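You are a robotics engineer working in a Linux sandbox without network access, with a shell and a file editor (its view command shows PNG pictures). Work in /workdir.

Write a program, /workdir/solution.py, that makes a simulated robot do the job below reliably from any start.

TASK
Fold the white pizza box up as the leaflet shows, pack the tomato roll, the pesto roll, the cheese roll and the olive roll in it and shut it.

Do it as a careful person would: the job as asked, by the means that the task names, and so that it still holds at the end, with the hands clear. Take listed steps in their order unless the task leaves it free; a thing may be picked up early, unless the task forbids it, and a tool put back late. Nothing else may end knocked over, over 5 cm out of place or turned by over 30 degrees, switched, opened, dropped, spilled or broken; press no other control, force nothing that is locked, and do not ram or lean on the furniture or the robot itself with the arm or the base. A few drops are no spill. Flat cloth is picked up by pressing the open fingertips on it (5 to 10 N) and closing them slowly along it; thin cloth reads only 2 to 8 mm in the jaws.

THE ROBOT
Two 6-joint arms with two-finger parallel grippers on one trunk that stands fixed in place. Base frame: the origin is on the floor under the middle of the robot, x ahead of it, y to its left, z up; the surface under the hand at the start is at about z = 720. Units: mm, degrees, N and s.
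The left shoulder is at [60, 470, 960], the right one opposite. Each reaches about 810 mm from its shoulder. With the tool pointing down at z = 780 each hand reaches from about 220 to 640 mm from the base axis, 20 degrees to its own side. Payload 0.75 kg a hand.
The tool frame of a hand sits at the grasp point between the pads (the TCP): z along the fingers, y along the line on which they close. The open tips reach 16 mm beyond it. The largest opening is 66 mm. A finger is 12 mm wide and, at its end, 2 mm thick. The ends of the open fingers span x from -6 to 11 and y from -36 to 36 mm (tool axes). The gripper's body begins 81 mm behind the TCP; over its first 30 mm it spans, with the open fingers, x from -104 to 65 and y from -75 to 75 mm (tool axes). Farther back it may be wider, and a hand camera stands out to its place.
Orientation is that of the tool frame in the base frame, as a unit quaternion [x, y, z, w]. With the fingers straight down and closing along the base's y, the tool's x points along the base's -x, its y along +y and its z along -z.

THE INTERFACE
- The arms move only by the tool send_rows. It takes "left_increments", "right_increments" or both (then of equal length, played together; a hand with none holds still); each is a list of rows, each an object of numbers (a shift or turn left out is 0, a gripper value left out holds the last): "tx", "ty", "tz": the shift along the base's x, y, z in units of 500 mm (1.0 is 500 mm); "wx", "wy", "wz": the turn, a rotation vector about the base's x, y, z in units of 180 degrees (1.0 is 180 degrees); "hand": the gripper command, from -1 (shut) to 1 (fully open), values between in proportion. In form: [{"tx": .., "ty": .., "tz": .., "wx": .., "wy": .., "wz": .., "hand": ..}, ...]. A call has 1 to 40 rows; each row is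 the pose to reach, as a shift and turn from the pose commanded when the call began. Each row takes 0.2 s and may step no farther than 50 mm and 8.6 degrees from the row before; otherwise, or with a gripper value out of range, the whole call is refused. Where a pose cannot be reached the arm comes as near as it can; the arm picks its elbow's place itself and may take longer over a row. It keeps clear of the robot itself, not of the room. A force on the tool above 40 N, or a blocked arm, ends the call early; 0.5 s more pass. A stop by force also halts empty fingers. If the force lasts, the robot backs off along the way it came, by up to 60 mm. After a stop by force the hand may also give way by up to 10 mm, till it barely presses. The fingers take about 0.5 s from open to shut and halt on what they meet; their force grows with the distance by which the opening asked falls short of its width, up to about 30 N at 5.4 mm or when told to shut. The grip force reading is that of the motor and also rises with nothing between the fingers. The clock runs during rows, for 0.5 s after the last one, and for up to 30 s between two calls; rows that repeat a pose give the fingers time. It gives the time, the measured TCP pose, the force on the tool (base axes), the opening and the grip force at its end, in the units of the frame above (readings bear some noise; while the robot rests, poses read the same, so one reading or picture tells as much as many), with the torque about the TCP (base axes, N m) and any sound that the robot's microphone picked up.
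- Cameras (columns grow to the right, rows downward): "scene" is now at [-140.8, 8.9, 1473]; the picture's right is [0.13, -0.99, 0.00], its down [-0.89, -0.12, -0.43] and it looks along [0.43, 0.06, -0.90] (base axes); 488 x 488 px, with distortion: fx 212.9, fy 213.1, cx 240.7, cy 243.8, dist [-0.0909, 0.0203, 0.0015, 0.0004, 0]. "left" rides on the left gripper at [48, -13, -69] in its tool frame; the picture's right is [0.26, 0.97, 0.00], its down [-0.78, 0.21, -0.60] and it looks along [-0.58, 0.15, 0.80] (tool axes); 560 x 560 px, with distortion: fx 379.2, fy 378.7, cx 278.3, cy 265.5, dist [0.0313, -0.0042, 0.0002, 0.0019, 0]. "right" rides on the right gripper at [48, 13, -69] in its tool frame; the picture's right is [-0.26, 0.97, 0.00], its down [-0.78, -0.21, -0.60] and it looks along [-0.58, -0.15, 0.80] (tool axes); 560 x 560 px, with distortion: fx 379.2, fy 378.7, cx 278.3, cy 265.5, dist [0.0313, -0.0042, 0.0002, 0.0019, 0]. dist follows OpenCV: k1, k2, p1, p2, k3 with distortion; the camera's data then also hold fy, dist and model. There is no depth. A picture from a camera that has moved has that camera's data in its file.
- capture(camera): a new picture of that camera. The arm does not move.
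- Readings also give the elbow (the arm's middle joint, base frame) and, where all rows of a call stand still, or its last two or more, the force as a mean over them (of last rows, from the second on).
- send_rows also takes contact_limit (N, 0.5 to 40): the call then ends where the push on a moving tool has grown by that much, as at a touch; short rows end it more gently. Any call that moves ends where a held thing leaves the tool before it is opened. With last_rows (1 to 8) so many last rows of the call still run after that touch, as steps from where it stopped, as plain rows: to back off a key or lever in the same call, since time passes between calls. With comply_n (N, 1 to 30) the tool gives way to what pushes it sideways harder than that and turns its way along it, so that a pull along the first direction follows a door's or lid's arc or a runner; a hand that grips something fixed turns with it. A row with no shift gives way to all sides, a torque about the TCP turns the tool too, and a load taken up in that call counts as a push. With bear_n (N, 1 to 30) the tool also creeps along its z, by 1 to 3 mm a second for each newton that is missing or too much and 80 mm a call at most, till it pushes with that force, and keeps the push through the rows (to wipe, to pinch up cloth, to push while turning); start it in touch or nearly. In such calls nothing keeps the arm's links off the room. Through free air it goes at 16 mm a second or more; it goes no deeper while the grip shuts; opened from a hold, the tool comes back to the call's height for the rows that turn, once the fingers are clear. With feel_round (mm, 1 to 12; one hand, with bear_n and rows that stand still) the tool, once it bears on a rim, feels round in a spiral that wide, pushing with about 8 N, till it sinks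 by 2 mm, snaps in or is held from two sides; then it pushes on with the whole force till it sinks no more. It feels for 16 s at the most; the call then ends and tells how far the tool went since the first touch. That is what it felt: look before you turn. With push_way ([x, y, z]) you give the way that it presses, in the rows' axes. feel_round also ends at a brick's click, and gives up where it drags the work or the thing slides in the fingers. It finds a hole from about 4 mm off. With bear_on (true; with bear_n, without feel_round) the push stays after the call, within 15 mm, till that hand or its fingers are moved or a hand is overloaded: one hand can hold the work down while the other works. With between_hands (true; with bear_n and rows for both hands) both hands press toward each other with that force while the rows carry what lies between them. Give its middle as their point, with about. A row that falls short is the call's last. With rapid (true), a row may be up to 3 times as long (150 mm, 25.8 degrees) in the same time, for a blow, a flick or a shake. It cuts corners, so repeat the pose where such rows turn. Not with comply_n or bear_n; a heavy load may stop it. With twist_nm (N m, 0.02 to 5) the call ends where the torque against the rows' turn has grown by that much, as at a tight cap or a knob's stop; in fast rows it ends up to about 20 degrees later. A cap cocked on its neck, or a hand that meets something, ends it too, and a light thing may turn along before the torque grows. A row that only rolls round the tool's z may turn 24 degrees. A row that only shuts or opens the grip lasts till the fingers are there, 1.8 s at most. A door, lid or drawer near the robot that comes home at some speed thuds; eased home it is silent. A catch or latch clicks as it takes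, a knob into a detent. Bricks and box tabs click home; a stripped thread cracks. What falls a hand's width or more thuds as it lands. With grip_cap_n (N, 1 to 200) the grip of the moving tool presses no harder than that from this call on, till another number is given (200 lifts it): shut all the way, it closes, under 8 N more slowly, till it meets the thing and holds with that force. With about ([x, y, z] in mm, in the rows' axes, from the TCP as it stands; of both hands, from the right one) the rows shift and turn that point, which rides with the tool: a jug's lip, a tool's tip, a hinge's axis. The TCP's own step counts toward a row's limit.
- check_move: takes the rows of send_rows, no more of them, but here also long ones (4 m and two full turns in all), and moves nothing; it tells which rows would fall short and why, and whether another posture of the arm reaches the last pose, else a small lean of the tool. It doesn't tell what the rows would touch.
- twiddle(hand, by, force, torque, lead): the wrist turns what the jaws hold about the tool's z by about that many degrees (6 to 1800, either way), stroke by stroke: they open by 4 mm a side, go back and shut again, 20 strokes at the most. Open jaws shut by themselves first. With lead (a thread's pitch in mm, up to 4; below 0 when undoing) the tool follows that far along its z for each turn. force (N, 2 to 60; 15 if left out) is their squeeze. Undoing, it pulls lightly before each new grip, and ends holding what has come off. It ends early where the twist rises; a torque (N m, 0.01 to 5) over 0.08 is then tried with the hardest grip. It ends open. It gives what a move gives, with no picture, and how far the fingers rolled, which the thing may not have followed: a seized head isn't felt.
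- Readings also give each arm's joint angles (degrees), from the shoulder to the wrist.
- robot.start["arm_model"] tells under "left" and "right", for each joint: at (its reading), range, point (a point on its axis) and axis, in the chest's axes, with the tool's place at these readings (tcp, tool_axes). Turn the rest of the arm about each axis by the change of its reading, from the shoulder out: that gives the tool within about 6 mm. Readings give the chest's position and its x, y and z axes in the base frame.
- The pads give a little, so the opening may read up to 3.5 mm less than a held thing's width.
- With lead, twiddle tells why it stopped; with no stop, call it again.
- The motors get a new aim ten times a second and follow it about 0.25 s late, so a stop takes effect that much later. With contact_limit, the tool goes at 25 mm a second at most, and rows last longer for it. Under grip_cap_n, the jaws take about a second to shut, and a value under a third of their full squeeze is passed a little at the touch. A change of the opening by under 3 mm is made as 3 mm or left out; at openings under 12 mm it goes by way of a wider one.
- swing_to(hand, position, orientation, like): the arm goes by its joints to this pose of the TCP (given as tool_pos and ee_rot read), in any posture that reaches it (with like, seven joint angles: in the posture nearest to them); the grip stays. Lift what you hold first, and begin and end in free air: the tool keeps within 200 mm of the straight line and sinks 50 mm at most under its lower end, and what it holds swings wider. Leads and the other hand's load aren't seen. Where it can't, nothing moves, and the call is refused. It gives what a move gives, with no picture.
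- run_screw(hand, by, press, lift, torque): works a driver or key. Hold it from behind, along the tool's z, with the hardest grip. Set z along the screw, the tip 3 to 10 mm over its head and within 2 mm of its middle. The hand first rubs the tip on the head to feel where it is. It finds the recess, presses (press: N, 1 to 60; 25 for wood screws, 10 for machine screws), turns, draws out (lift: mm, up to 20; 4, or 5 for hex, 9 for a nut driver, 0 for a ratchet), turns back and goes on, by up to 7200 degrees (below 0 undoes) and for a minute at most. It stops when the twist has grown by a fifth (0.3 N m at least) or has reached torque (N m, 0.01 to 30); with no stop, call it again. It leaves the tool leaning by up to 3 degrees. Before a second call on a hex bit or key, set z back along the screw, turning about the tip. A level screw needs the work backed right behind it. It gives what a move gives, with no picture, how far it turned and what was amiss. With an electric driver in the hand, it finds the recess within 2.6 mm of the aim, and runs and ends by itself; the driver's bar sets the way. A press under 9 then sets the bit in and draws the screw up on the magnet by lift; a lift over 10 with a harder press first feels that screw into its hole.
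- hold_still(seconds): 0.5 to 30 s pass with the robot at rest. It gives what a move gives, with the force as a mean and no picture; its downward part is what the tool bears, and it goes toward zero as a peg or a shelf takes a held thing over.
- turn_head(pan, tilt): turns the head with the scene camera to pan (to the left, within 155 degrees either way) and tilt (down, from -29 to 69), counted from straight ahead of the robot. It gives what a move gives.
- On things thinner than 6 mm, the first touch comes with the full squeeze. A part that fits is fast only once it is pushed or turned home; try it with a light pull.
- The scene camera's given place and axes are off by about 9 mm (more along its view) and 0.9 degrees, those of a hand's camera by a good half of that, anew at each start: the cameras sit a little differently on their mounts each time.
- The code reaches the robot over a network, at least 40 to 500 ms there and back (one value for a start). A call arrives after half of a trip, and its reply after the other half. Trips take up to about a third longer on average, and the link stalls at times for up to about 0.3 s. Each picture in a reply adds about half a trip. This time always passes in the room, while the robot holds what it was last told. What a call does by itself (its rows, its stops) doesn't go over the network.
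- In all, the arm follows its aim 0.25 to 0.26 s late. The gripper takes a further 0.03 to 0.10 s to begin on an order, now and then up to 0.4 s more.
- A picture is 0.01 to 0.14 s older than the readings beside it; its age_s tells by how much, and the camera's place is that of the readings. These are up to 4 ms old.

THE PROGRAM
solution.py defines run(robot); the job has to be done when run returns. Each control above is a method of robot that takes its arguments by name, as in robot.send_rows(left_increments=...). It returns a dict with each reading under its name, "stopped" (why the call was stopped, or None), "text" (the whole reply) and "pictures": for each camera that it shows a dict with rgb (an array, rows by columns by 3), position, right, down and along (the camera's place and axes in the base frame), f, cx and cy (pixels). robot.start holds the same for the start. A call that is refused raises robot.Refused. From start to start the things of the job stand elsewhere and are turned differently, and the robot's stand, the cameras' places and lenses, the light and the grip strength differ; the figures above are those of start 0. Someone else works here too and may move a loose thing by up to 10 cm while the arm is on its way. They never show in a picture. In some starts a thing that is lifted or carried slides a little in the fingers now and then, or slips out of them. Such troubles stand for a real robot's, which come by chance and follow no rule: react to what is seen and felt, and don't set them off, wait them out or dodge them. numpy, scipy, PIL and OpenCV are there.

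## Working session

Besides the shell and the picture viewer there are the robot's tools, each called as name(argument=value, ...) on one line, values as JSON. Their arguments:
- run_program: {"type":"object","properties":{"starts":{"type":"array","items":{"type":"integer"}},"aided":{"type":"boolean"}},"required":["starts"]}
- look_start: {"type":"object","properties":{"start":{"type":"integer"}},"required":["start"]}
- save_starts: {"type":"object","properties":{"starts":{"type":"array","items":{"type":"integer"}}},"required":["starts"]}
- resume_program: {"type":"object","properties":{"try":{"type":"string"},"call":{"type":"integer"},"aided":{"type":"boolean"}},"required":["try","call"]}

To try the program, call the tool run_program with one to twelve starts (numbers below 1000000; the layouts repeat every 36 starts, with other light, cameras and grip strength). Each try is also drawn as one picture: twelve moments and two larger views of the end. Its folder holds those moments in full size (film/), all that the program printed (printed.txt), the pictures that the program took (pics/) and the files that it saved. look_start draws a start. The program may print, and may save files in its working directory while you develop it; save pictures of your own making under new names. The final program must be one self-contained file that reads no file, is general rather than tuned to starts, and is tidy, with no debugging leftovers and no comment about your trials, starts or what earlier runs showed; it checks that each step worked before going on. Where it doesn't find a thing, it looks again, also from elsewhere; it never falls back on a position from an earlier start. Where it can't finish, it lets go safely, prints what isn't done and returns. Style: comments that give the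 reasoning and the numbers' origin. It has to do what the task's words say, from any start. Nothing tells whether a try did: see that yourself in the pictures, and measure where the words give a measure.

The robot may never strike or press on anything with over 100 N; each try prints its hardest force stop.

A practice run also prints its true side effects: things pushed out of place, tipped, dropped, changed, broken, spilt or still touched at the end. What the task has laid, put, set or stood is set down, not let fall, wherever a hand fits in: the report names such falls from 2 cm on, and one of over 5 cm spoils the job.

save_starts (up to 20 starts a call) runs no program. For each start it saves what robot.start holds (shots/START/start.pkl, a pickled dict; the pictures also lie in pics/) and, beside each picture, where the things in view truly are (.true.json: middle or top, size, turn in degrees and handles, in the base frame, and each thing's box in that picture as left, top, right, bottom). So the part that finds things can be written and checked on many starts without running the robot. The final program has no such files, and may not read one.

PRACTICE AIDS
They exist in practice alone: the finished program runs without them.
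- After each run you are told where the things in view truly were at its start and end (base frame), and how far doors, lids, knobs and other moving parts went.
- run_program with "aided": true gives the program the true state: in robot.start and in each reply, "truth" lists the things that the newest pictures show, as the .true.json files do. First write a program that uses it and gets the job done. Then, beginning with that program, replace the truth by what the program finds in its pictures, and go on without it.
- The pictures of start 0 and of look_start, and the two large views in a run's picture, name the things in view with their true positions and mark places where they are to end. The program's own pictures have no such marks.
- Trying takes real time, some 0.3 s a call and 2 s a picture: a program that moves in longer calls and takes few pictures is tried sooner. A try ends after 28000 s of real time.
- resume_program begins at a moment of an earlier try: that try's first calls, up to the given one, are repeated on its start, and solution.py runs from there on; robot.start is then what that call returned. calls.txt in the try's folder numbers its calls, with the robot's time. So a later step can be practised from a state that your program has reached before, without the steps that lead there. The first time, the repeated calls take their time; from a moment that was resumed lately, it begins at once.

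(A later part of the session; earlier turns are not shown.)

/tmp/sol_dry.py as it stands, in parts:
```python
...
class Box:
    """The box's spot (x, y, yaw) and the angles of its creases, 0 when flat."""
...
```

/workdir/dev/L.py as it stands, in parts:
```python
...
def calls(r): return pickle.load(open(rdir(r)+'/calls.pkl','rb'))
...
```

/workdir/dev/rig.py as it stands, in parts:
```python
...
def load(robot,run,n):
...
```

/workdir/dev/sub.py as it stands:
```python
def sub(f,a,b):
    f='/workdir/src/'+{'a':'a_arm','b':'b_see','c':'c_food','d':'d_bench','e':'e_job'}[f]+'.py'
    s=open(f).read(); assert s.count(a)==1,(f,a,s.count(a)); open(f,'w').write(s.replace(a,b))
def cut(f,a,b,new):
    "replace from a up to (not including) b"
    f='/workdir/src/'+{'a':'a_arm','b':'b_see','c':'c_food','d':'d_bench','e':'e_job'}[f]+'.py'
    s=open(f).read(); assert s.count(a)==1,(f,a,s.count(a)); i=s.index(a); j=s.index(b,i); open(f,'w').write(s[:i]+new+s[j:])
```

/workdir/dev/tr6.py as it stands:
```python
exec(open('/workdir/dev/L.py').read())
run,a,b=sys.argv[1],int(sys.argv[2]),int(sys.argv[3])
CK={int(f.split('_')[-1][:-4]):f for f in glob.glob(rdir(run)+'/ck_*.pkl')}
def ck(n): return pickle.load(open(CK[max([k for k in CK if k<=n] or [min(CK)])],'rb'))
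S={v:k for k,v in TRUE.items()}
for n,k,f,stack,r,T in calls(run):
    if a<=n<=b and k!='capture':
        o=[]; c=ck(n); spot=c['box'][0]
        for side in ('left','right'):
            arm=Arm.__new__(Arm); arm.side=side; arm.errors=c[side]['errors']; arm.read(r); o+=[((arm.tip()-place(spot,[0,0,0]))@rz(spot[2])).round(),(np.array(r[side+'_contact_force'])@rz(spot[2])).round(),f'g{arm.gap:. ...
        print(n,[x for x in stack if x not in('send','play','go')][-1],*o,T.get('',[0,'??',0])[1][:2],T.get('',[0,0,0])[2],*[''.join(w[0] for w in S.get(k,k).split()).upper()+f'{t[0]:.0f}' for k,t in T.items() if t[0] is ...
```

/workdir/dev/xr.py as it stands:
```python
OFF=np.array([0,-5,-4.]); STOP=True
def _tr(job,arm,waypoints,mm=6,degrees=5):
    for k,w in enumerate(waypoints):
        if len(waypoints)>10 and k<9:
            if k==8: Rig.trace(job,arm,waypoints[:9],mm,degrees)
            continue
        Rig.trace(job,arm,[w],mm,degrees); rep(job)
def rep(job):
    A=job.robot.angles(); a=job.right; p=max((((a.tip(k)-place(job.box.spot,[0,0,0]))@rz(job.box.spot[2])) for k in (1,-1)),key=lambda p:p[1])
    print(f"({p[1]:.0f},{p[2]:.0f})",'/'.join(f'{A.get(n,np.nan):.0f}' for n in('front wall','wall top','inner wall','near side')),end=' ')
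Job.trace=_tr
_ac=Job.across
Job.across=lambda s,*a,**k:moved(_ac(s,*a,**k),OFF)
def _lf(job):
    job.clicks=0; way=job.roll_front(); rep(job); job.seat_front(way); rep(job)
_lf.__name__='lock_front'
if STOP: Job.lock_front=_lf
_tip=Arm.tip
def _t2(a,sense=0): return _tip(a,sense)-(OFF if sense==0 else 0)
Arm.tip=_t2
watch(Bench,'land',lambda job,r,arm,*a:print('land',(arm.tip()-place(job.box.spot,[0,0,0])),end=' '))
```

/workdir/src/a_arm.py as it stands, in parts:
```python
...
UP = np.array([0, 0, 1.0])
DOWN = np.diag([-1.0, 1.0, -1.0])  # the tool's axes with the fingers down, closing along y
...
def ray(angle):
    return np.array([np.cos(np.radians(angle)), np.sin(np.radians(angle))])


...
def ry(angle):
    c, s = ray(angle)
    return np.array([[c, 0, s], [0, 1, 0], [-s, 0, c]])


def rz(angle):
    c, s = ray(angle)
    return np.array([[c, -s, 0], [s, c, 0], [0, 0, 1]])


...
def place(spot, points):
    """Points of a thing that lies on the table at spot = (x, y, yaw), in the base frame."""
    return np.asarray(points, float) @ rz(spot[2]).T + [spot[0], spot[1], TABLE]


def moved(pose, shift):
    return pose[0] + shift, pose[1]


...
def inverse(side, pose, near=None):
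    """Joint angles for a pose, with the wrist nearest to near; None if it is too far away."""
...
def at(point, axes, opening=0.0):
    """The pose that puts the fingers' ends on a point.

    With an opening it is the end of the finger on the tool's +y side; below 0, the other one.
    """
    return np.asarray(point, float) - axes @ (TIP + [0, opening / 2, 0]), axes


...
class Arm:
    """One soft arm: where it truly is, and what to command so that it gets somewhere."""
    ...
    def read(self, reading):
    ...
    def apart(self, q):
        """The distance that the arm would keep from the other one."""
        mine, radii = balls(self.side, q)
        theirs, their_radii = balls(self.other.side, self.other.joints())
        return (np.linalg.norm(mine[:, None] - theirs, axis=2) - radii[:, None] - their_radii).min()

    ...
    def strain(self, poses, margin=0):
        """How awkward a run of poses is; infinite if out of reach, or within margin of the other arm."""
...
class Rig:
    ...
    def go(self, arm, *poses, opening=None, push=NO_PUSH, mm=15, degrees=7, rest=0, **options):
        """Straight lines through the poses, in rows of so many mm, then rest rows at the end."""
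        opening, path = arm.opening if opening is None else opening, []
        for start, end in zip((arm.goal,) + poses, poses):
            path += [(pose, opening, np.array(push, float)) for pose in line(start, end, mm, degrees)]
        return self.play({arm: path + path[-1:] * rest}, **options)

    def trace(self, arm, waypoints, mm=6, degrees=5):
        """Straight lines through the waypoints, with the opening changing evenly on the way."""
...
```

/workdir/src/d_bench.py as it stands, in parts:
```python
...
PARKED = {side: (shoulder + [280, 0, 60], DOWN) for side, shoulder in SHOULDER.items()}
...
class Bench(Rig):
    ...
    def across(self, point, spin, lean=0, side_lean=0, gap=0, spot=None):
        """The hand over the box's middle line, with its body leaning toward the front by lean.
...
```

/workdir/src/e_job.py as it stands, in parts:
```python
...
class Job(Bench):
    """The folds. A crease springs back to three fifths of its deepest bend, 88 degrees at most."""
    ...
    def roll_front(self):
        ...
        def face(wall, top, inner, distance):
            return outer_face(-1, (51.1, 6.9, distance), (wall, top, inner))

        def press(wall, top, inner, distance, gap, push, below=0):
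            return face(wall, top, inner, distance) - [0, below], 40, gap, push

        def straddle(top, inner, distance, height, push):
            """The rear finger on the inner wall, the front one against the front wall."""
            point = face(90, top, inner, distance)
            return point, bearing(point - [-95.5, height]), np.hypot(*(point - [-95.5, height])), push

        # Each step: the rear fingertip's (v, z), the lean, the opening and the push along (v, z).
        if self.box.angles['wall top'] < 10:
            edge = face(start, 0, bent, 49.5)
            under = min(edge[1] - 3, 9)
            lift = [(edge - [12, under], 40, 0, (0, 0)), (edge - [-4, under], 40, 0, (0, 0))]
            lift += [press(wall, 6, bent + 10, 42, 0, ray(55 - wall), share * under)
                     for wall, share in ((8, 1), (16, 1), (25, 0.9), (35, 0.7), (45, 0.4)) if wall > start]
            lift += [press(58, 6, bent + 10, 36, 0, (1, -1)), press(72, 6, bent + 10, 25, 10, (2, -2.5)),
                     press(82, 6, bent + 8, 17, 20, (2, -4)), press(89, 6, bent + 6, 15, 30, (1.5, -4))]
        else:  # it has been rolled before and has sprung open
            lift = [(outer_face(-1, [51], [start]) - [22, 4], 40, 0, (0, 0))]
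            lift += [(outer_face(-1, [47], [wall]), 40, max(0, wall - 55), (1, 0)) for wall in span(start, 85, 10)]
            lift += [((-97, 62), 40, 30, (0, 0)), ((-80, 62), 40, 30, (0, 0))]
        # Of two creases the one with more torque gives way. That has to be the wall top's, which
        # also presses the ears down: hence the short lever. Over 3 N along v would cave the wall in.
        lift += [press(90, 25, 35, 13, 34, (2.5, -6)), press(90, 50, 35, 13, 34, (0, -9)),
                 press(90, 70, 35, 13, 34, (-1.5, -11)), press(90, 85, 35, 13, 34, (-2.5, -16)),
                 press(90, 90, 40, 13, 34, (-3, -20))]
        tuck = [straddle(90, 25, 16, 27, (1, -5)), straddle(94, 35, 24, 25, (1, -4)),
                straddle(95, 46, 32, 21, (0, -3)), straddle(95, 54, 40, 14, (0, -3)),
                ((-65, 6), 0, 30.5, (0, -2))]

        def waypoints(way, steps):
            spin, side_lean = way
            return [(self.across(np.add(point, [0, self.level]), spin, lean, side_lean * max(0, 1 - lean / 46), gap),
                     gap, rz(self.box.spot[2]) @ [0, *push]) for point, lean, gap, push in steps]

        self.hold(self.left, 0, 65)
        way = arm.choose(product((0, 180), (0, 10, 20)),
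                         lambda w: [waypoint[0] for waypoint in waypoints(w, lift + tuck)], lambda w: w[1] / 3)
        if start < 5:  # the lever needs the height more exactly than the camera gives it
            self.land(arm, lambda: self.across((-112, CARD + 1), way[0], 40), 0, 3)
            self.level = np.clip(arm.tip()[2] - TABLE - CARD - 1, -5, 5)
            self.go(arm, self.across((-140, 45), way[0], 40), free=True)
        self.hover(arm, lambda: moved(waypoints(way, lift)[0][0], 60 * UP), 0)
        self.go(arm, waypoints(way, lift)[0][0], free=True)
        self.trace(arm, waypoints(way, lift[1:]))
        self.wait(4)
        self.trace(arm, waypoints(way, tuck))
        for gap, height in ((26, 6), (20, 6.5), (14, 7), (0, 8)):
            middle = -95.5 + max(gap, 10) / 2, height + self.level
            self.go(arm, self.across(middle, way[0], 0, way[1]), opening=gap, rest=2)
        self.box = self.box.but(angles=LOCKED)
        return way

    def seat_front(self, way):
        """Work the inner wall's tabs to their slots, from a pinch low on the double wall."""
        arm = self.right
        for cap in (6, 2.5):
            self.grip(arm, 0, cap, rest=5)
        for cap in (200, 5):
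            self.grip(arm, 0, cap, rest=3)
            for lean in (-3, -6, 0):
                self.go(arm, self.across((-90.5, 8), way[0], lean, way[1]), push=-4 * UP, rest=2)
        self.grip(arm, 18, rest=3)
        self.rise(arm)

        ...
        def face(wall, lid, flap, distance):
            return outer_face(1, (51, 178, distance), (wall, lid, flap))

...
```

resume_program(try="084_start45", call=328, aided=true)

```text
start 45: the program ran to its end; ended at 718 s after 48 calls; force stops 0; side effects: roll board was pushed out of place; picture: runs/095_start45/film.png
truly, at the start (base frame, mm): white pizza box middle [447.0, 220.0, 721.0], turned -1.0 degrees; tomato roll middle [313.0, -130.0, 742.0], turned 95.0 degrees; white pizza box inside top [447.0, 221.0, 723.0], turned -1.0 degrees; pesto roll middle [321.0, -219.0, 742.0], turned 175.0 degrees; cheese roll middle [409.0, -121.0, 742.0], turned -105.0 degrees; olive roll middle [417.0, -211.0, 742.0], turned -25.0 degrees; serving board middle [365.0, -170.0, 726.0], turned 95.0 degrees; white pizza box left front ear middle [321.0, 101.0, 721.0], turned to -0.0 degrees (shut 90.0, open 0.0); white pizza box left side middle [323.0, 221.0, 721.0], turned to 0.0 degrees (shut 90.0, open 0.0); white pizza box front wall middle [445.0, 100.0, 721.0], turned to -0.0 degrees (shut 90.0, open 0.0); white pizza box wall top middle [445.0, 71.0, 721.0], turned to -0.0 degrees (shut 90.0, open 0.0); white pizza box inner wall middle [445.0, 43.0, 721.0], turned to -0.0 degrees (shut 90.0, open 0.0); white pizza box left back ear middle [324.0, 341.0, 721.0], turned to 0.0 degrees (shut 90.0, open 0.0); white pizza box back wall middle [449.0, 339.0, 721.0], turned to -0.0 degrees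 (shut 90.0, open 0.0); white pizza box right front ear middle [570.0, 98.0, 721.0], turned to -0.0 degrees (shut 90.0, open 0.0); white pizza box right side middle [572.0, 218.0, 721.0], turned to 0.0 degrees (shut 90.0, open 0.0)
truly, at the end (base frame, mm): white pizza box middle [419.0, 74.0, 722.0], turned 0.0 degrees; tomato roll middle [324.0, -216.0, 742.0], turned 94.0 degrees; white pizza box inside top [419.0, 76.0, 723.0], turned 0.0 degrees; pesto roll middle [331.0, -306.0, 742.0], turned 174.0 degrees; cheese roll middle [390.0, -201.0, 742.0], turned -108.0 degrees; olive roll middle [426.0, -299.0, 742.0], turned -26.0 degrees; white pizza box lid flap middle [418.0, 418.0, 722.0], turned to 0.0 degrees (shut 90.0, open 0.0); white pizza box left lid wing middle [304.0, 311.0, 722.0], turned to 0.0 degrees (shut 90.0, open 0.0); white pizza box lid middle [418.0, 308.0, 721.0], turned to 0.0 degrees (shut 90.0, open 0.0); serving board middle [375.0, -258.0, 726.0], turned 94.0 degrees; white pizza box right lid wing middle [533.0, 312.0, 722.0], turned to 0.1 degrees (shut 90.0, open 0.0); white pizza box back wall middle [419.0, 194.0, 722.0], turned to -0.0 degrees (shut 90.0, open 0.0); white pizza box right back ear middle [490.0, 166.0, 747.0], turned to 87.6 degrees (shut 90.0, open 0.0)
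truly, parts that move: white pizza box left front ear turns from 90 (shut) to 0 (open) degrees: -0 at the start, -0 to 87.8 on the way, 87.8 at the end; white pizza box left side turns from 90 (shut) to 0 (open) degrees: 0 at the start, 0 to 89.4 on the way, 89.4 at the end; white pizza box front wall turns from 90 (shut) to 0 (open) degrees: -0 at the start, -0 to 91 on the way, 89.5 at the end; white pizza box wall top turns from 90 (shut) to 0 (open) degrees: -0 at the start, -0 to 92.4 on the way, 79.3 at the end; white pizza box inner wall turns from 90 (shut) to 0 (open) degrees: -0 at the start, -0 to 109.6 on the way, 99.8 at the end; white pizza box left back ear turns from 90 (shut) to 0 (open) degrees: 0 at the start, 0 to 87.8 on the way, 87.8 at the end; white pizza box back wall turns from 90 (shut) to 0 (open) degrees: -0 at the start, -0 to 0.2 on the way, -0 at the end; white pizza box right front ear turns from 90 (shut) to 0 (open) degrees: -0 at the start, -0 to 100 on the way, 89.6 at the end
land [-1.  71.9  6.3] land [   0.9 -113.1    6.4] (-95,70) 86/6/26/86 (-87,65) 91/13/35/86 (-81,60) 91/35/40/86 (-80,50) 89/70/40/87 (-81,45) 90/87/41/89 (-82,42) 88/91/50/89 (-77,44) 87/88/38/89 (-70,38) 87/87/41/89 (-68,31) 87/87/49/89 (-67,21) 88/87/60/89 (-68,6) 89/92/65/89  roll_front(F33)(-88,6) 90/70/110/89   ! 369 ['_lf', 'seat_front']  ['heard: click, click']
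 seat_front(F29)(-85,77) 90/79/100/89 
== lock_front ck373 t709 [420.0, 74.0] y0 FW90 WT79 IW100 FS89 FFE90 FBE88 NS89 NBE88
END [419.0, 74.0] y0 FBE88 NBE88
```

```bash
cd /workdir; python3 - <<'E'
exec(open('/workdir/dev/sub.py').read())
sub('e',"self.go(arm, self.across((-90.5, 8), way[0], lean, way[1]), push=-4 * UP, rest=2)","self.go(arm, self.across((-90.5, 8 + self.level), way[0], lean, way[1]), push=-4 * UP, rest=2)")
E
sed -i 's/^OFF=np.array(\[0,-5,-4.\])/OFF=np.array([0,3,2.])/' dev/xr.py; X=xr dev/mk lock_front 084_start45 328
for r in 083:111 083:40 084:26 084:38 084:45 084:48 084:55 084:60 084:65 084:70; do python3 dev/tr6.py $r 200 520 | grep -E "^[0-9]+ roll_front" | tail -1 | cut -c1-140; done
```

```text
381 roll_front [-5. 62.  3.] [-6.  6. 16.] g66 [ -0. -92.   5.] [18. 27. -9.] g8 [432.0, 82.0] 0.0 
359 roll_front [ 2. 68.  5.] [ 6. -3. 21.] g66 [  3. -92.   4.] [ 17.  25. -10.] g8 [417.0, 74.0] 1.0 
330 roll_front [ 1. 70.  5.] [-8. 10. 17.] g66 [  1. -90.   6.] [18. 25. -8.] g8 [422.0, 75.0] 0.0 
412 roll_front [-5. 64.  3.] [-2.  3. 15.] g66 [  2. -90.   9.] [ 17.  24. -10.] g8 [428.0, 79.0] 1.0 
346 roll_front [ 6. 73.  2.] [ 1.  1. 18.] g66 [  3. -92.   5.] [16. 26. -3.] g8 [421.0, 75.0] 1.0 
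318 roll_front [ 3. 72.  4.] [-4.  7. 19.] g65 [  6. -90.   8.] [17. 24. -5.] g8 [418.0, 75.0] 0.0 
348 roll_front [ 1. 69.  4.] [-6.  9. 19.] g66 [  2. -88.   7.] [14. 19. -7.] g8 [423.0, 76.0] 1.0 
374 roll_front [-4. 63.  5.] [12. -9. 16.] g66 [  1. -90.   6.] [ 20.  29. -10.] g8 [423.0, 88.0] 2.0 
370 roll_front [-1. 64.  2.] [-9.  8. 18.] g66 [  3. -92.  11.] [14. 21. -3.] g8 [417.0, 78.0] 0.0 
350 roll_front [-1. 64.  5.] [ 2. -3. 15.] g66 [  4. -89.   7.] [ 19.  29. -10.] g8 [428.0, 83.0] 0.0 
```

resume_program(try="084_start45", call=328, aided=true)

```text
start 45: the program ran to its end; ended at 720 s after 50 calls; force stops 0; side effects: roll board was pushed out of place; picture: runs/096_start45/film.png
truly, at the start (base frame, mm): white pizza box middle [447.0, 220.0, 721.0], turned -1.0 degrees; tomato roll middle [313.0, -130.0, 742.0], turned 95.0 degrees; white pizza box inside top [447.0, 221.0, 723.0], turned -1.0 degrees; pesto roll middle [321.0, -219.0, 742.0], turned 175.0 degrees; cheese roll middle [409.0, -121.0, 742.0], turned -105.0 degrees; olive roll middle [417.0, -211.0, 742.0], turned -25.0 degrees; serving board middle [365.0, -170.0, 726.0], turned 95.0 degrees; white pizza box left front ear middle [321.0, 101.0, 721.0], turned to -0.0 degrees (shut 90.0, open 0.0); white pizza box left side middle [323.0, 221.0, 721.0], turned to 0.0 degrees (shut 90.0, open 0.0); white pizza box front wall middle [445.0, 100.0, 721.0], turned to -0.0 degrees (shut 90.0, open 0.0); white pizza box wall top middle [445.0, 71.0, 721.0], turned to -0.0 degrees (shut 90.0, open 0.0); white pizza box inner wall middle [445.0, 43.0, 721.0], turned to -0.0 degrees (shut 90.0, open 0.0); white pizza box left back ear middle [324.0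, 341.0, 721.0], turned to 0.0 degrees (shut 90.0, open 0.0); white pizza box back wall middle [449.0, 339.0, 721.0], turned to -0.0 degrees (shut 90.0, open 0.0); white pizza box right front ear middle [570.0, 98.0, 721.0], turned to -0.0 degrees (shut 90.0, open 0.0); white pizza box right side middle [572.0, 218.0, 721.0], turned to 0.0 degrees (shut 90.0, open 0.0)
truly, at the end (base frame, mm): white pizza box middle [420.0, 77.0, 722.0], turned 0.0 degrees; tomato roll middle [324.0, -216.0, 742.0], turned 94.0 degrees; white pizza box inside top [420.0, 79.0, 723.0], turned 0.0 degrees; pesto roll middle [331.0, -306.0, 742.0], turned 174.0 degrees; cheese roll middle [391.0, -201.0, 742.0], turned -108.0 degrees; olive roll middle [426.0, -299.0, 742.0], turned -26.0 degrees; white pizza box lid flap middle [418.0, 421.0, 722.0], turned to 0.0 degrees (shut 90.0, open 0.0); white pizza box left lid wing middle [304.0, 314.0, 722.0], turned to 0.0 degrees (shut 90.0, open 0.0); white pizza box lid middle [419.0, 311.0, 721.0], turned to 0.0 degrees (shut 90.0, open 0.0); serving board middle [375.0, -258.0, 726.0], turned 94.0 degrees; white pizza box right lid wing middle [533.0, 315.0, 722.0], turned to 0.1 degrees (shut 90.0, open 0.0); white pizza box left back ear middle [348.0, 168.0, 748.0], turned to 87.8 degrees (shut 90.0, open 0.0); white pizza box back wall middle [419.0, 197.0, 721.0], turned to -0.0 degrees (shut 90.0, open 0.0); white pizza box right back ear middle [490.0, 169.0, 748.0], turned to 87.6 degrees (shut 90.0, open 0.0)
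truly, parts that move: white pizza box left front ear turns from 90 (shut) to 0 (open) degrees: -0 at the start, -0 to 87.8 on the way, 87.8 at the end; white pizza box left side turns from 90 (shut) to 0 (open) degrees: 0 at the start, 0 to 88.7 on the way, 88.7 at the end; white pizza box front wall turns from 90 (shut) to 0 (open) degrees: -0 at the start, -0 to 90.8 on the way, 89.7 at the end; white pizza box wall top turns from 90 (shut) to 0 (open) degrees: -0 at the start, -0 to 80.1 on the way, 72.1 at the end; white pizza box inner wall turns from 90 (shut) to 0 (open) degrees: -0 at the start, -0 to 109.8 on the way, 106.7 at the end; white pizza box left back ear turns from 90 (shut) to 0 (open) degrees: 0 at the start, 0 to 87.8 on the way, 87.8 at the end; white pizza box back wall turns from 90 (shut) to 0 (open) degrees: -0 at the start, -0 to 0.2 on the way, -0 at the end; white pizza box right front ear turns from 90 (shut) to 0 (open) degrees: -0 at the start, -0 to 96.5 on the way, 89.6 at the end
land [-0.5 64.9  0.4] land [   1.7 -112.8    0.2] (-87,71) 90/7/29/86 (-80,65) 91/19/41/86 (-75,57) 91/45/43/86 (-75,47) 90/75/43/88 (-75,39) 90/76/63/88 (-77,35) 88/78/72/88 (-73,37) 88/74/62/88 (-68,31) 90/75/62/88 (-65,25) 90/76/66/88 (-65,18) 90/76/71/88 (-65,7) 90/76/77/88   ! 358 ['_lf', 'roll_front'] stopped in row 3 (right hand): the held thing left the tool; []
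  ! 360 ['_lf', 'roll_front'] stopped in row 3 (right hand): the held thing left the tool; []
 roll_front(F30)(-85,5) 90/70/110/89  seat_front(F29)(-82,68) 90/72/107/89 
== lock_front ck375 t710 [420.0, 77.0] y0 FW90 WT72 IW107 FS89 FFE90 FBE88 NS89 NBE88
END [420.0, 77.0] y0 FBE88 NBE88
```

```bash
cd /workdir; cat > /tmp/q2.py <<'E'
import pickle,glob,sys
names=['front wall','wall top','inner wall']
for k in sys.argv[1:]:
    r,s=k.split(':'); d=f'/workdir/runs/{r}_start{s}'
    C=pickle.load(open(d+'/calls.pkl','rb'))
    out=[]
    for c in C:
        if ('seat_front' in c[3] or 'press_front' in c[3]) and all(c[5].get(n) for n in names):
            a=[c[5][n][0] for n in names]
            out.append([x for x in c[3] if x not in('send','play','go')][-1][:2]+f"g{c[4]['right_opening']:.1f}:{a[0]:.1f}/{a[1]:.0f}/{sum(a)-270:.1f}"+'*'*('heard: click' in c[4]['text']))
    print(d[-11:],' '.join(out))
E
python3 /tmp/q2.py 084:26 084:48 084:60 083:40 095:45 096:45; cat dev/xs.py
```

```text
OFF=np.array([0,-5,-4.]); STOP=True
def _tr(job,arm,waypoints,mm=6,degrees=5):
    for k,w in enumerate(waypoints):
        if len(waypoints)>10 and k<9:
            if k==8: Rig.trace(job,arm,waypoints[:9],mm,degrees)
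            continue
        Rig.trace(job,arm,[w],mm,degrees); rep(job)
def rep(job):
    A=job.robot.angles(); a=job.right; p=max((((a.tip(k)-place(job.box.spot,[0,0,0]))@rz(job.box.spot[2])) for k in (1,-1)),key=lambda p:p[1])
    print(f"({p[1]:.0f},{p[2]:.0f})",'/'.join(f'{A.get(n,np.nan):.0f}' for n in('front wall','wall top','inner wall','near side')),end=' ')
Job.trace=_tr
_ac=Job.across
Job.across=lambda s,*a,**k:moved(_ac(s,*a,**k),OFF)
def _lf(job):
    job.clicks=0; way=job.roll_front(); rep(job); job.seat_front(way); rep(job)
_lf.__name__='lock_front'
if STOP: Job.lock_front=_lf
_tip=Arm.tip
def _t2(a,sense=0): return _tip(a,sense)-(OFF if sense==0 else 0)
Arm.tip=_t2
watch(Bench,'land',lambda job,r,arm,*a:print('land',(arm.tip()-place(job.box.spot,[0,0,0])),end=' '))
def _seat(job,way):
    arm=job.right
    def pose(z,lean): return job.across((-90.5,z+job.level),way[0],lean,way[1])
    job.go(arm,pose(8,0),opening=14,rest=2); rep(job)
    job.go(arm,pose(38,0),mm=8,rest=1); rep(job)
    job.grip(arm,0,rest=3); rep(job); print('g',arm.gap)
    for lean in (-6,-12,-18,-24,-30):
        job.go(arm,pose(38+lean/10,lean),push=-4*UP,degrees=3,rest=1); rep(job); print('g',arm.gap,'lean',lean)
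        if job.clicks: break
    job.grip(arm,24,rest=3); job.go(arm,pose(42,0)); job.rise(arm)
Job.seat_front=_seatTraceback (most recent call last):
  File "/tmp/q2.py", line 10, in <module>
    out.append([x for x in c[3] if x not in('send','play','go')][-1][:2]+f"g{c[4]['right_opening']:.1f}:{a[0]:.1f}/{a[1]:.0f}/{sum(a)-270:.1f}"+'*'*('heard: click' in c[4]['text']))
                                                                             ~~~~^^^^^^^^^^^^^^^^^
KeyError: 'right_opening'
```

```bash
cd /workdir; sed -i "s/and all(c\[5\]/and 'right_opening' in c[4] and all(c[5]/" /tmp/q2.py; python3 /tmp/q2.py 084:26 084:48 084:60 083:40 095:45 096:45
```

```text
084_start26 grg8.4:89.9/71/0.0 grg8.4:89.9/71/0.0 grg8.4:89.9/71/0.0 seg8.5:90.3/73/0.5 seg8.7:90.4/74/0.7 seg8.1:89.8/74/0.1 grg8.8:89.8/74/0.0 seg9.2:89.8/75/0.1 seg9.8:89.8/75/0.1 seg9.0:89.8/76/0.0 grg18.0:89.6/76/-1.5 rig18.0:89.6/76/-1.4 lag59.7:89.6/77/-1.5 tog59.7:89.6/77/-1.4 tog59.2:90.5/82/-0.3* tog59.7:89.5/82/-1.4 seg59.2:90.5/84/-0.4 seg59.2:90.5/89/-0.3 rig59.7:89.4/89/-1.4
084_start48 grg8.8:90.0/70/0.1 grg9.2:89.9/71/0.0 grg8.2:90.0/71/0.2 seg8.5:90.4/74/0.6 seg8.8:90.4/78/0.8 seg8.2:89.8/75/0.1 grg8.8:89.8/75/0.1 seg9.2:90.4/78/0.8 seg9.9:90.5/79/0.9 seg9.2:89.7/79/0.1 grg18.4:89.6/79/-1.4 rig18.4:89.6/79/-1.4 lag60.2:89.6/79/-1.4 tog60.2:89.6/79/-1.4 tog59.8:89.9/81/-1.0* tog59.8:90.5/81/-0.4 seg59.8:90.5/81/-0.4 seg59.8:90.1/85/-0.8 rig60.2:89.4/86/-1.4
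084_start60 grg8.9:89.7/79/0.1 grg9.2:89.7/79/0.0 grg8.1:89.7/79/0.1 seg8.1:90.4/80/0.9* seg8.9:90.4/80/0.9 seg8.1:89.6/80/0.0 grg8.9:89.6/80/0.0 seg9.2:89.9/80/0.3 seg9.6:90.3/80/0.7 seg9.2:89.6/80/-0.1 grg18.1:89.5/80/-1.4 rig18.1:89.5/81/-1.4 lag60.3:89.5/81/-1.4 tog60.3:89.5/81/-1.4 tog59.6:90.5/84/-0.4 tog59.9:90.1/84/-0.7 seg59.9:89.8/89/-1.1 seg59.9:89.9/90/-0.9 seg59.9:89.9/90/-0.9 rig60.3:89.4/90/-1.4
083_start40 grg8.8:90.0/70/0.1 grg9.2:90.0/70/0.1 grg8.2:90.0/70/0.1 seg8.5:90.4/73/0.6 seg8.8:90.5/74/0.8 seg8.2:89.9/73/0.2 grg8.8:89.8/73/0.0 seg9.2:90.0/74/0.2 seg9.9:90.5/74/0.7 seg8.8:89.8/74/0.0 grg18.0:89.7/74/-1.4 rig18.0:89.8/72/-1.4 tog60.2:89.8/72/-1.4 tog60.2:89.8/72/-1.4 tog60.2:89.8/79/-1.1 tog59.8:90.0/80/-0.9* seg59.8:90.4/82/-0.5 seg59.8:90.2/82/-0.7 rig60.2:89.5/82/-1.4
095_start45 grg8.4:90.0/70/0.1 grg8.4:90.0/71/0.2 grg8.4:90.0/71/0.1 seg8.4:90.3/74/0.6 seg9.1:90.4/78/0.8 seg8.4:89.7/77/0.1 grg8.4:89.7/77/0.0 seg9.1:90.2/80/0.6* seg9.6:90.3/80/0.7 seg9.1:89.6/80/0.0 grg18.0:89.5/79/-1.4 rig18.0:89.5/79/-1.4
096_start45 grg8.4:90.0/70/0.0 grg8.4:90.0/70/0.0 grg8.4:90.0/70/0.0 seg8.9:90.4/72/0.6 seg9.1:90.5/73/0.7 seg8.2:89.9/72/0.1 grg8.9:89.9/72/0.0 seg9.4:90.0/72/0.2 seg9.6:90.0/72/0.2 seg9.1:89.9/72/0.0 grg18.0:89.7/72/-1.5 rig18.0:89.7/72/-1.5
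```

```bash
cd /workdir; cat > /tmp/q3.py <<'E'
exec(open('/workdir/dev/L.py').read())
st=pickle.load(open('/workdir/runs/096_start45/ck_375.pkl','rb'))
job=Job.__new__(Job); job.__dict__=st
for h in('left','right'): a=Arm.__new__(Arm); a.__dict__=st[h]; setattr(job,h,a); a.errors=np.zeros(12)
L,R=job.left,job.right; L.other,R.other=R,L
for x in (392,415):
  job.box=Box((x,78,0))
  for ur in (0,-30,30):
   for spin,sl in product((0,180),(0,10,20,30)):
    L.q=inverse('left',PARKED['left'])
    p=job.across((-90.5,8),spin,0,sl); p=moved(p,[ur,0,0]); s=R.strain([p])
    if s==np.inf: continue
    R.q=inverse('right',p); res=[]
    for u,h,lean,flip in product((-78,78),range(-60,61,15),range(15,51,5),(0,90,180,270)):
        ax=rz(-90+h)@ry(-lean)@rz(flip)@DOWN
        P=at(place(job.box.spot,[u,-84,55]),ax); Ps=[P,moved(P,35*UP),moved(P,70*UP)]
        s2=L.strain(Ps)
        if s2<np.inf: res.append((round(min(L.apart(inverse('left',k)) for k in Ps)),round(s2),u,h,lean,flip))
    res.sort(reverse=True); print(x,ur,spin,sl,round(s),res[:2],[r for r in res if r[4]<=35][:2])
E
python3 /tmp/q3.py
```

```text
392 0 0 0 0 [(15, 52, -78, 60, 45, 0), (14, 40, -78, 60, 40, 0)] [(7, 36, -78, 60, 35, 0), (6, 49, -78, 45, 35, 0)]
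392 0 0 10 0 [(1, 52, -78, 60, 45, 0)] []
392 0 0 20 0 [] []
392 0 0 30 0 [(22, 6, 78, -15, 50, 90), (19, 13, 78, 0, 50, 90)] [(15, 20, 78, -15, 35, 90), (13, 24, 78, 0, 35, 90)]
392 0 180 0 7 [(3, 44, 78, -15, 50, 90), (0, 50, 78, -15, 45, 90)] []
392 0 180 10 5 [(18, 15, 78, -15, 50, 90), (15, 20, 78, -15, 45, 90)] [(11, 29, 78, 0, 30, 90), (11, 28, 78, 0, 35, 90)]
392 0 180 20 3 [(35, 0, 78, -15, 50, 90), (32, 0, 78, -15, 45, 90)] [(28, 2, 78, -15, 35, 90), (26, 7, 78, -15, 30, 90)]
392 0 180 30 0 [(52, 0, 78, -15, 50, 90), (50, 0, 78, -15, 45, 90)] [(46, 2, 78, -15, 35, 90), (44, 7, 78, -15, 30, 90)]
392 -30 0 0 0 [(1, 69, -78, 45, 45, 0)] []
392 -30 0 10 0 [(7, 35, 78, -15, 50, 90), (5, 41, 78, -15, 45, 90)] []
392 -30 0 20 0 [(28, 0, 78, -15, 50, 90), (25, 0, 78, -15, 45, 90)] [(21, 9, 78, -15, 35, 90), (18, 19, 78, -15, 30, 90)]
392 -30 0 30 1 [(51, 0, 78, -15, 50, 90), (49, 0, 78, -15, 45, 90)] [(45, 2, 78, -15, 35, 90), (39, 7, 78, -15, 30, 90)]
392 -30 180 0 7 [(30, 0, 78, -15, 50, 90), (28, 0, 78, -15, 45, 90)] [(24, 2, 78, -15, 35, 90), (23, 4, 78, 0, 35, 90)]
392 -30 180 10 5 [(46, 0, 78, -15, 50, 90), (44, 0, 78, -15, 45, 90)] [(40, 2, 78, -15, 35, 90), (38, 7, 78, -15, 30, 90)]
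392 -30 180 20 24 [(64, 0, 78, -15, 50, 90), (62, 0, 78, -15, 45, 90)] [(57, 2, 78, -15, 35, 90), (52, 7, 78, -15, 30, 90)]
392 -30 180 30 46 [(82, 0, 78, -15, 50, 90), (79, 0, 78, -15, 45, 90)] [(71, 2, 78, -15, 35, 90), (66, 7, 78, -15, 30, 90)]
392 30 0 0 9 [(38, 52, -78, 60, 45, 0), (37, 40, -78, 60, 40, 0)] [(27, 30, -78, 60, 35, 0), (27, 27, -78, 45, 35, 0)]
392 30 0 10 0 [(25, 52, -78, 60, 45, 0), (17, 69, -78, 45, 45, 0)] [(11, 72, -78, 15, 35, 270), (10, 56, -78, 30, 35, 90)]
392 30 0 20 0 [] []
392 30 0 30 0 [] []
392 30 180 0 13 [(6, 52, -78, 60, 45, 0), (5, 40, -78, 60, 40, 0)] [(5, 40, -78, 60, 35, 0), (4, 42, -78, 60, 30, 0)]
392 30 180 10 6 [] []
392 30 180 20 4 [(6, 38, 78, -15, 50, 90), (3, 44, 78, 0, 50, 90)] []
392 30 180 30 1 [(23, 4, 78, -15, 50, 90), (21, 9, 78, -15, 45, 90)] [(17, 17, 78, 0, 35, 90), (16, 18, 78, -15, 35, 90)]
415 0 0 0 6 [(16, 35, -78, 60, 50, 0), (15, 26, -78, 60, 45, 0)] [(11, 55, -78, 60, 25, 180), (6, 57, -78, 45, 35, 180)]
415 0 0 10 0 [(7, 41, -78, 60, 50, 0), (3, 71, -78, 45, 50, 0)] [(1, 68, -78, 45, 35, 180)]
415 0 0 20 0 [] []
415 0 0 30 0 [(22, 8, 78, -15, 50, 90), (19, 16, 78, -15, 45, 90)] [(13, 24, 78, 0, 35, 90), (12, 52, 78, -15, 30, 270)]
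415 0 180 0 10 [(3, 47, 78, -15, 50, 90), (0, 55, 78, -15, 45, 90)] []
415 0 180 10 6 [(18, 18, 78, -15, 50, 90), (15, 26, 78, -15, 45, 90)] [(11, 29, 78, 0, 30, 90), (11, 28, 78, 0, 35, 90)]
415 0 180 20 4 [(35, 3, 78, -15, 50, 90), (32, 6, 78, -15, 45, 90)] [(23, 5, 78, 0, 35, 90), (22, 31, 78, -15, 30, 270)]
415 0 180 30 0 [(52, 3, 78, -15, 50, 90), (50, 6, 78, -15, 45, 90)] [(40, 29, 78, -15, 30, 270), (33, 13, 78, -15, 35, 180)]
415 -30 0 0 0 [(2, 73, -78, 45, 50, 0), (2, 63, -78, 45, 50, 180)] []
415 -30 0 10 0 [(7, 37, 78, -15, 50, 90), (5, 45, 78, -15, 45, 90)] []
415 -30 0 20 0 [(28, 3, 78, -15, 50, 90), (25, 6, 78, -15, 45, 90)] [(17, 42, 78, -15, 30, 270), (17, 30, 78, 0, 35, 270)]
415 -30 0 30 0 [(51, 3, 78, -15, 50, 90), (49, 6, 78, -15, 45, 90)] [(33, 29, 78, -15, 30, 270), (32, 13, 78, -15, 35, 180)]
415 -30 180 0 7 [(30, 3, 78, -15, 50, 90), (28, 6, 78, -15, 45, 90)] [(23, 4, 78, 0, 35, 90), (20, 11, 78, 0, 30, 90)]
415 -30 180 10 5 [(46, 3, 78, -15, 50, 90), (44, 6, 78, -15, 45, 90)] [(29, 0, 78, 0, 35, 90), (28, 29, 78, -15, 30, 270)]
415 -30 180 20 3 [(64, 3, 78, -15, 50, 90), (62, 6, 78, -15, 45, 90)] [(46, 29, 78, -15, 30, 270), (42, 13, 78, -15, 35, 180)]
415 -30 180 30 0 [(82, 3, 78, -15, 50, 90), (79, 6, 78, -15, 45, 90)] [(58, 13, 78, -15, 35, 180), (58, 13, 78, -15, 35, 0)]
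415 30 0 10 3 [(26, 35, -78, 60, 50, 0), (24, 13, -78, 60, 45, 0)] [(16, 47, -78, 45, 35, 180), (15, 39, -78, 45, 30, 180)]
415 30 0 20 0 [(12, 54, -78, 45, 50, 180), (11, 53, -78, 45, 45, 180)] []
415 30 0 30 0 [] []
415 30 180 10 7 [] []
415 30 180 20 4 [(6, 41, 78, -15, 50, 90), (3, 49, 78, -15, 45, 90)] []
415 30 180 30 2 [(23, 7, 78, -15, 50, 90), (21, 14, 78, -15, 45, 90)] [(17, 17, 78, 0, 35, 90), (14, 48, 78, -15, 30, 270)]
```

```bash
cd /workdir; python3 - <<'E'
exec(open('/workdir/dev/sub.py').read())
sub('e',"""press(90, 70, 35, 13, 34, (-1.5, -11)), press(90, 85, 35, 13, 34, (-2.5, -16)),
                 press(90, 90, 40, 13, 34, (-3, -20))]""",
"""press(90, 70, 35, 13, 34, (-1.5, -11)),
                 press(90, 55, 25, 13, 28, (0, -2)), press(90, 50, 20, 9, 22, (1, -1)),
                 press(90, 65, 30, 9, 25, (1, -9)), press(90, 80, 35, 9, 30, (-0.5, -15)),
                 press(90, 90, 35, 9, 32, (-1.5, -19))]""")
E
X=xr dev/mk lock_front 084_start45 328
```

```text
(no output)
```

resume_program(try="084_start45", call=328, aided=true)

```text
start 45: the program ran to its end; ended at 725 s after 54 calls; force stops 0; side effects: roll board was pushed out of place; picture: runs/097_start45/film.png
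truly, at the start (base frame, mm): white pizza box middle [447.0, 220.0, 721.0], turned -1.0 degrees; tomato roll middle [313.0, -130.0, 742.0], turned 95.0 degrees; white pizza box inside top [447.0, 221.0, 723.0], turned -1.0 degrees; pesto roll middle [321.0, -219.0, 742.0], turned 175.0 degrees; cheese roll middle [409.0, -121.0, 742.0], turned -105.0 degrees; olive roll middle [417.0, -211.0, 742.0], turned -25.0 degrees; serving board middle [365.0, -170.0, 726.0], turned 95.0 degrees; white pizza box left front ear middle [321.0, 101.0, 721.0], turned to -0.0 degrees (shut 90.0, open 0.0); white pizza box left side middle [323.0, 221.0, 721.0], turned to 0.0 degrees (shut 90.0, open 0.0); white pizza box front wall middle [445.0, 100.0, 721.0], turned to -0.0 degrees (shut 90.0, open 0.0); white pizza box wall top middle [445.0, 71.0, 721.0], turned to -0.0 degrees (shut 90.0, open 0.0); white pizza box inner wall middle [445.0, 43.0, 721.0], turned to -0.0 degrees (shut 90.0, open 0.0); white pizza box left back ear middle [324.0, 341.0, 721.0], turned to 0.0 degrees (shut 90.0, open 0.0); white pizza box back wall middle [449.0, 339.0, 721.0], turned to -0.0 degrees (shut 90.0, open 0.0); white pizza box right front ear middle [570.0, 98.0, 721.0], turned to -0.0 degrees (shut 90.0, open 0.0); white pizza box right side middle [572.0, 218.0, 721.0], turned to 0.0 degrees (shut 90.0, open 0.0)
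truly, at the end (base frame, mm): white pizza box middle [421.0, 76.0, 722.0], turned 1.0 degrees; tomato roll middle [324.0, -216.0, 742.0], turned 94.0 degrees; white pizza box inside top [421.0, 78.0, 723.0], turned 1.0 degrees; pesto roll middle [331.0, -306.0, 742.0], turned 174.0 degrees; cheese roll middle [391.0, -201.0, 742.0], turned -108.0 degrees; olive roll middle [426.0, -299.0, 742.0], turned -26.0 degrees; white pizza box lid flap middle [417.0, 421.0, 722.0], turned to 0.0 degrees (shut 90.0, open 0.0); white pizza box left lid wing middle [304.0, 313.0, 722.0], turned to 0.0 degrees (shut 90.0, open 0.0); white pizza box lid middle [419.0, 311.0, 721.0], turned to 0.0 degrees (shut 90.0, open 0.0); serving board middle [375.0, -258.0, 726.0], turned 94.0 degrees; white pizza box right lid wing middle [533.0, 315.0, 722.0], turned to 0.1 degrees (shut 90.0, open 0.0); white pizza box left back ear middle [350.0, 168.0, 747.0], turned to 87.8 degrees (shut 90.0, open 0.0); white pizza box back wall middle [420.0, 196.0, 721.0], turned to -0.0 degrees (shut 90.0, open 0.0); white pizza box right back ear middle [491.0, 169.0, 747.0], turned to 87.6 degrees (shut 90.0, open 0.0)
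truly, parts that move: white pizza box left front ear turns from 90 (shut) to 0 (open) degrees: -0 at the start, -0 to 87.8 on the way, 87.8 at the end; white pizza box left side turns from 90 (shut) to 0 (open) degrees: 0 at the start, 0 to 90 on the way, 90 at the end; white pizza box front wall turns from 90 (shut) to 0 (open) degrees: -0 at the start, -0 to 90.8 on the way, 89.6 at the end; white pizza box wall top turns from 90 (shut) to 0 (open) degrees: -0 at the start, -0 to 97.1 on the way, 78.4 at the end; white pizza box inner wall turns from 90 (shut) to 0 (open) degrees: -0 at the start, -0 to 109.2 on the way, 100.7 at the end; white pizza box left back ear turns from 90 (shut) to 0 (open) degrees: 0 at the start, 0 to 87.8 on the way, 87.8 at the end; white pizza box back wall turns from 90 (shut) to 0 (open) degrees: -0 at the start, -0 to 0.1 on the way, -0 at the end; white pizza box right front ear turns from 90 (shut) to 0 (open) degrees: -0 at the start, -0 to 96.2 on the way, 89.6 at the end
land [-0.6 63.8  0.2] land [   1.4 -112.9    0.1] (-86,71) 90/7/29/86 (-79,65) 91/20/42/86 (-74,57) 91/46/43/86 (-74,47) 89/72/43/87 (-74,55) 91/60/32/87   ! 351 ['_tr', 'trace'] stopped in row 1 (right hand): the held thing left the tool; []
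(-79,59) 87/53/26/87 (-77,50) 86/78/35/88 (-78,44) 88/90/43/89 (-78,42) 88/89/51/89 (-70,36) 88/94/40/90   ! 358 ['_tr', 'trace'] stopped in row 3 (right hand): the held thing left the tool; []
(-67,31) 88/96/43/90 (-65,24) 88/97/47/90 (-64,16) 89/97/53/90 (-64,5) 89/97/59/90   ! 363 ['_lf', 'roll_front'] stopped in row 3 (right hand): the held thing left the tool; []
 roll_front(F29)(-86,2) 90/71/109/90  seat_front(F31)(-82,68) 90/78/101/90 
== lock_front ck379 t715 [422.0, 76.0] y1 FW90 WT78 IW101 FS90 FFE90 FBE88 NS90 NBE88
END [421.0, 76.0] y1 FBE88 NBE88
```

```bash
cd /workdir; python3 - <<'E'
exec(open('/workdir/dev/sub.py').read())
cut('e',"        # Each step: the rear fingertip's (v, z), the lean","        tuck = [straddle",
"""        # Each step: the rear fingertip's (v, z), the lean, the opening and the push along (v, z).
        edge = face(start, 0, bent, 49.5)
        under = min(edge[1] - 3, 9)
        lift = [(edge - [12, under], 40, 0, (0, 0)), (edge - [-4, under], 40, 0, (0, 0))]
        lift += [press(wall, 6, bent + 10, 42, 0, ray(55 - wall), share * under)
                 for wall, share in ((8, 1), (16, 1), (25, 0.9), (35, 0.7), (45, 0.4)) if wall > start]
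        lift += [press(58, 6, bent + 10, 36, 0, (1, -1)), press(72, 6, bent + 10, 25, 10, (2, -2.5)),
                 press(82, 6, bent + 8, 17, 20, (2, -4)), press(89, 6, bent + 6, 15, 30, (1.5, -4))]
        # Of two creases the one with more torque gives way. That has to be the wall top's, which
        # also presses the ears down. So once it is started, the finger backs up to a shorter lever
        # and presses hard, but only downward: over 3 N along v would cave the wall in.
        over = [press(90, 25, 35, 13, 34, (2.5, -6)), press(90, 50, 35, 13, 34, (0, -9)),
                press(90, 70, 35, 13, 34, (-1.5, -11)), press(90, 55, 25, 13, 28, (0, -2)),
                press(90, 50, 20, 9, 22, (1, -1)), press(90, 65, 30, 9, 25, (1, -9)),
                press(90, 80, 35, 9, 30, (-0.5, -15)), press(90, 90, 35, 9, 32, (-1.5, -18))]
""")
sub('e',"""        self.trace(arm, waypoints(way, lift[1:]))
""","""        self.trace(arm, waypoints(way, lift[1:]))
        self.trace(arm, waypoints(way, over), mm=3)
""")
sub('e',"waypoints(w, lift + tuck)]","waypoints(w, lift + over + tuck)]")
E
sed -i 's/^Job.trace=_tr/#Job.trace=_tr/; s/^OFF=np.array(\[0,3,2.\])/OFF=np.array([0,-5,-4.])/' dev/xr.py; echo "
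watch(Rig,'trace',lambda job,r,*a:rep(job))" >> dev/xr.py; X=xr dev/mk lock_front 084_start45 328
```

```text
(no output)
```

resume_program(try="084_start45", call=328, aided=true)

```text
start 45: the program ran to its end; ended at 717 s after 41 calls; force stops 0; side effects: roll board was pushed out of place; picture: runs/098_start45/film.png
truly, at the start (base frame, mm): white pizza box middle [447.0, 220.0, 721.0], turned -1.0 degrees; tomato roll middle [313.0, -130.0, 742.0], turned 95.0 degrees; white pizza box inside top [447.0, 221.0, 723.0], turned -1.0 degrees; pesto roll middle [321.0, -219.0, 742.0], turned 175.0 degrees; cheese roll middle [409.0, -121.0, 742.0], turned -105.0 degrees; olive roll middle [417.0, -211.0, 742.0], turned -25.0 degrees; serving board middle [365.0, -170.0, 726.0], turned 95.0 degrees; white pizza box left front ear middle [321.0, 101.0, 721.0], turned to -0.0 degrees (shut 90.0, open 0.0); white pizza box left side middle [323.0, 221.0, 721.0], turned to 0.0 degrees (shut 90.0, open 0.0); white pizza box front wall middle [445.0, 100.0, 721.0], turned to -0.0 degrees (shut 90.0, open 0.0); white pizza box wall top middle [445.0, 71.0, 721.0], turned to -0.0 degrees (shut 90.0, open 0.0); white pizza box inner wall middle [445.0, 43.0, 721.0], turned to -0.0 degrees (shut 90.0, open 0.0); white pizza box left back ear middle [324.0, 341.0, 721.0], turned to 0.0 degrees (shut 90.0, open 0.0); white pizza box back wall middle [449.0, 339.0, 721.0], turned to -0.0 degrees (shut 90.0, open 0.0); white pizza box right front ear middle [570.0, 98.0, 721.0], turned to -0.0 degrees (shut 90.0, open 0.0); white pizza box right side middle [572.0, 218.0, 721.0], turned to 0.0 degrees (shut 90.0, open 0.0)
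truly, at the end (base frame, mm): white pizza box middle [418.0, 74.0, 722.0], turned 0.0 degrees; tomato roll middle [324.0, -216.0, 742.0], turned 94.0 degrees; white pizza box inside top [418.0, 76.0, 723.0], turned 0.0 degrees; pesto roll middle [331.0, -306.0, 742.0], turned 174.0 degrees; cheese roll middle [390.0, -201.0, 742.0], turned -108.0 degrees; olive roll middle [426.0, -299.0, 742.0], turned -26.0 degrees; white pizza box lid flap middle [418.0, 418.0, 722.0], turned to 0.0 degrees (shut 90.0, open 0.0); white pizza box left lid wing middle [303.0, 312.0, 722.0], turned to 0.0 degrees (shut 90.0, open 0.0); white pizza box lid middle [418.0, 308.0, 721.0], turned to -0.0 degrees (shut 90.0, open 0.0); serving board middle [375.0, -258.0, 726.0], turned 94.0 degrees; white pizza box right lid wing middle [532.0, 312.0, 722.0], turned to 0.1 degrees (shut 90.0, open 0.0); white pizza box left back ear middle [347.0, 166.0, 748.0], turned to 87.8 degrees (shut 90.0, open 0.0); white pizza box back wall middle [418.0, 194.0, 721.0], turned to -0.0 degrees (shut 90.0, open 0.0); white pizza box right back ear middle [489.0, 166.0, 748.0], turned to 87.5 degrees (shut 90.0, open 0.0)
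truly, parts that move: white pizza box left front ear turns from 90 (shut) to 0 (open) degrees: -0 at the start, -0 to 87.8 on the way, 87.8 at the end; white pizza box left side turns from 90 (shut) to 0 (open) degrees: 0 at the start, 0 to 88.9 on the way, 88.9 at the end; white pizza box front wall turns from 90 (shut) to 0 (open) degrees: -0 at the start, -0 to 90.5 on the way, 89.7 at the end; white pizza box wall top turns from 90 (shut) to 0 (open) degrees: -0 at the start, -0 to 85.3 on the way, 73.4 at the end; white pizza box inner wall turns from 90 (shut) to 0 (open) degrees: -0 at the start, -0 to 109.8 on the way, 105.5 at the end; white pizza box left back ear turns from 90 (shut) to 0 (open) degrees: 0 at the start, 0 to 87.8 on the way, 87.8 at the end; white pizza box back wall turns from 90 (shut) to 0 (open) degrees: -0 at the start, -0 to -0 on the way, -0 at the end; white pizza box right front ear turns from 90 (shut) to 0 (open) degrees: -0 at the start, -0 to 90 on the way, 89.6 at the end
land [-0.9 71.7  6.3] land [   1.4 -112.9    6.4] (-95,71) 85/6/28/86 (-84,49) 85/76/42/88 (-66,9) 88/83/70/89   ! 349 ['_lf', 'roll_front'] stopped in row 3 (right hand): the held thing left the tool; []
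  ! 352 ['_lf', 'roll_front'] stopped in row 3 (right hand): the held thing left the tool; []
 roll_front(F31)(-89,6) 90/70/110/89  seat_front(F33)(-90,68) 90/73/106/89 
== lock_front ck366 t708 [418.0, 73.0] y0 FW90 WT73 IW106 FS89 FFE90 FBE88 NS89 NBE88
END [418.0, 74.0] y0 FBE88 NBE88
```

```bash
cd /workdir; cat > /tmp/q3.py <<'E'
exec(open('/workdir/dev/L.py').read())
st=pickle.load(open('/workdir/runs/096_start45/ck_375.pkl','rb'))
job=Job.__new__(Job); job.__dict__=st
for h in('left','right'): a=Arm.__new__(Arm); a.__dict__=st[h]; setattr(job,h,a); a.errors=np.zeros(12)
L,R=job.left,job.right; L.other,R.other=R,L
for x,y,yaw in ((378,78,0),(392,78,0),(430,90,0)):
  job.box=Box((x,y,yaw))
  for ur,spin,sl in ((0,180,30),(-15,180,25),(-30,180,20),(-40,180,15),(-40,0,30),(-50,0,25)):
    L.q=inverse('left',PARKED['left'])
    p=job.across((-90.5,8),spin,0,sl); p=moved(p,[ur,0,0]); s=R.strain([moved(job.across(k,spin,l,sl*max(0,1-l/46)),[ur,0,0]) for k,l in (((-215,8),40),((-90,70),40),((-75,40),40),((-66,15),20))]+[p])
    if s==np.inf: print(x,ur,spin,sl,'inf'); continue
    R.q=inverse('right',p); res=[]
    for u,h,lean,flip in product((80,),range(-60,61,15),range(15,51,5),(0,90,180,270)):
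        ax=rz(-90+h)@ry(-lean)@rz(flip)@DOWN
        P=at(place(job.box.spot,[u,-84,55]),ax); Ps=[P,moved(P,35*UP),moved(P,70*UP)]
        s2=L.strain(Ps)
        if s2<np.inf: res.append((round(min(L.apart(inverse('left',k)) for k in Ps)),round(s2),h,lean,flip))
    res.sort(key=lambda r:r[1]-min(r[0],50)*2); print(x,ur,spin,sl,round(s),*[[r for r in res if r[4]==f][:1] for f in (0,180,90)])
E
python3 /tmp/q3.py
```

```text
378 0 180 30 inf
378 -15 180 25 inf
378 -30 180 20 inf
378 -40 180 15 inf
378 -40 0 30 9 [(47, 3, -15, 50, 0)] [(47, 0, -15, 50, 180)] [(55, 0, -15, 35, 90)]
378 -50 0 25 9 [(43, 1, -15, 45, 0)] [(44, 0, -15, 45, 180)] [(53, 0, -15, 35, 90)]
392 0 180 30 inf
392 -15 180 25 inf
392 -30 180 20 inf
392 -40 180 15 inf
392 -40 0 30 8 [(47, 2, -15, 50, 0)] [(47, 0, -15, 50, 180)] [(59, 0, -15, 40, 90)]
392 -50 0 25 8 [(44, 2, -15, 50, 0)] [(44, 0, -15, 45, 180)] [(56, 0, -15, 40, 90)]
430 0 180 30 inf
430 -15 180 25 inf
430 -30 180 20 inf
430 -40 180 15 inf
430 -40 0 30 4 [(33, 1, 0, 50, 0)] [(33, 0, 0, 50, 180)] [(50, 0, 0, 50, 90)]
430 -50 0 25 4 [(32, 1, 0, 50, 0)] [(32, 0, 0, 50, 180)] [(48, 0, 0, 50, 90)]
```

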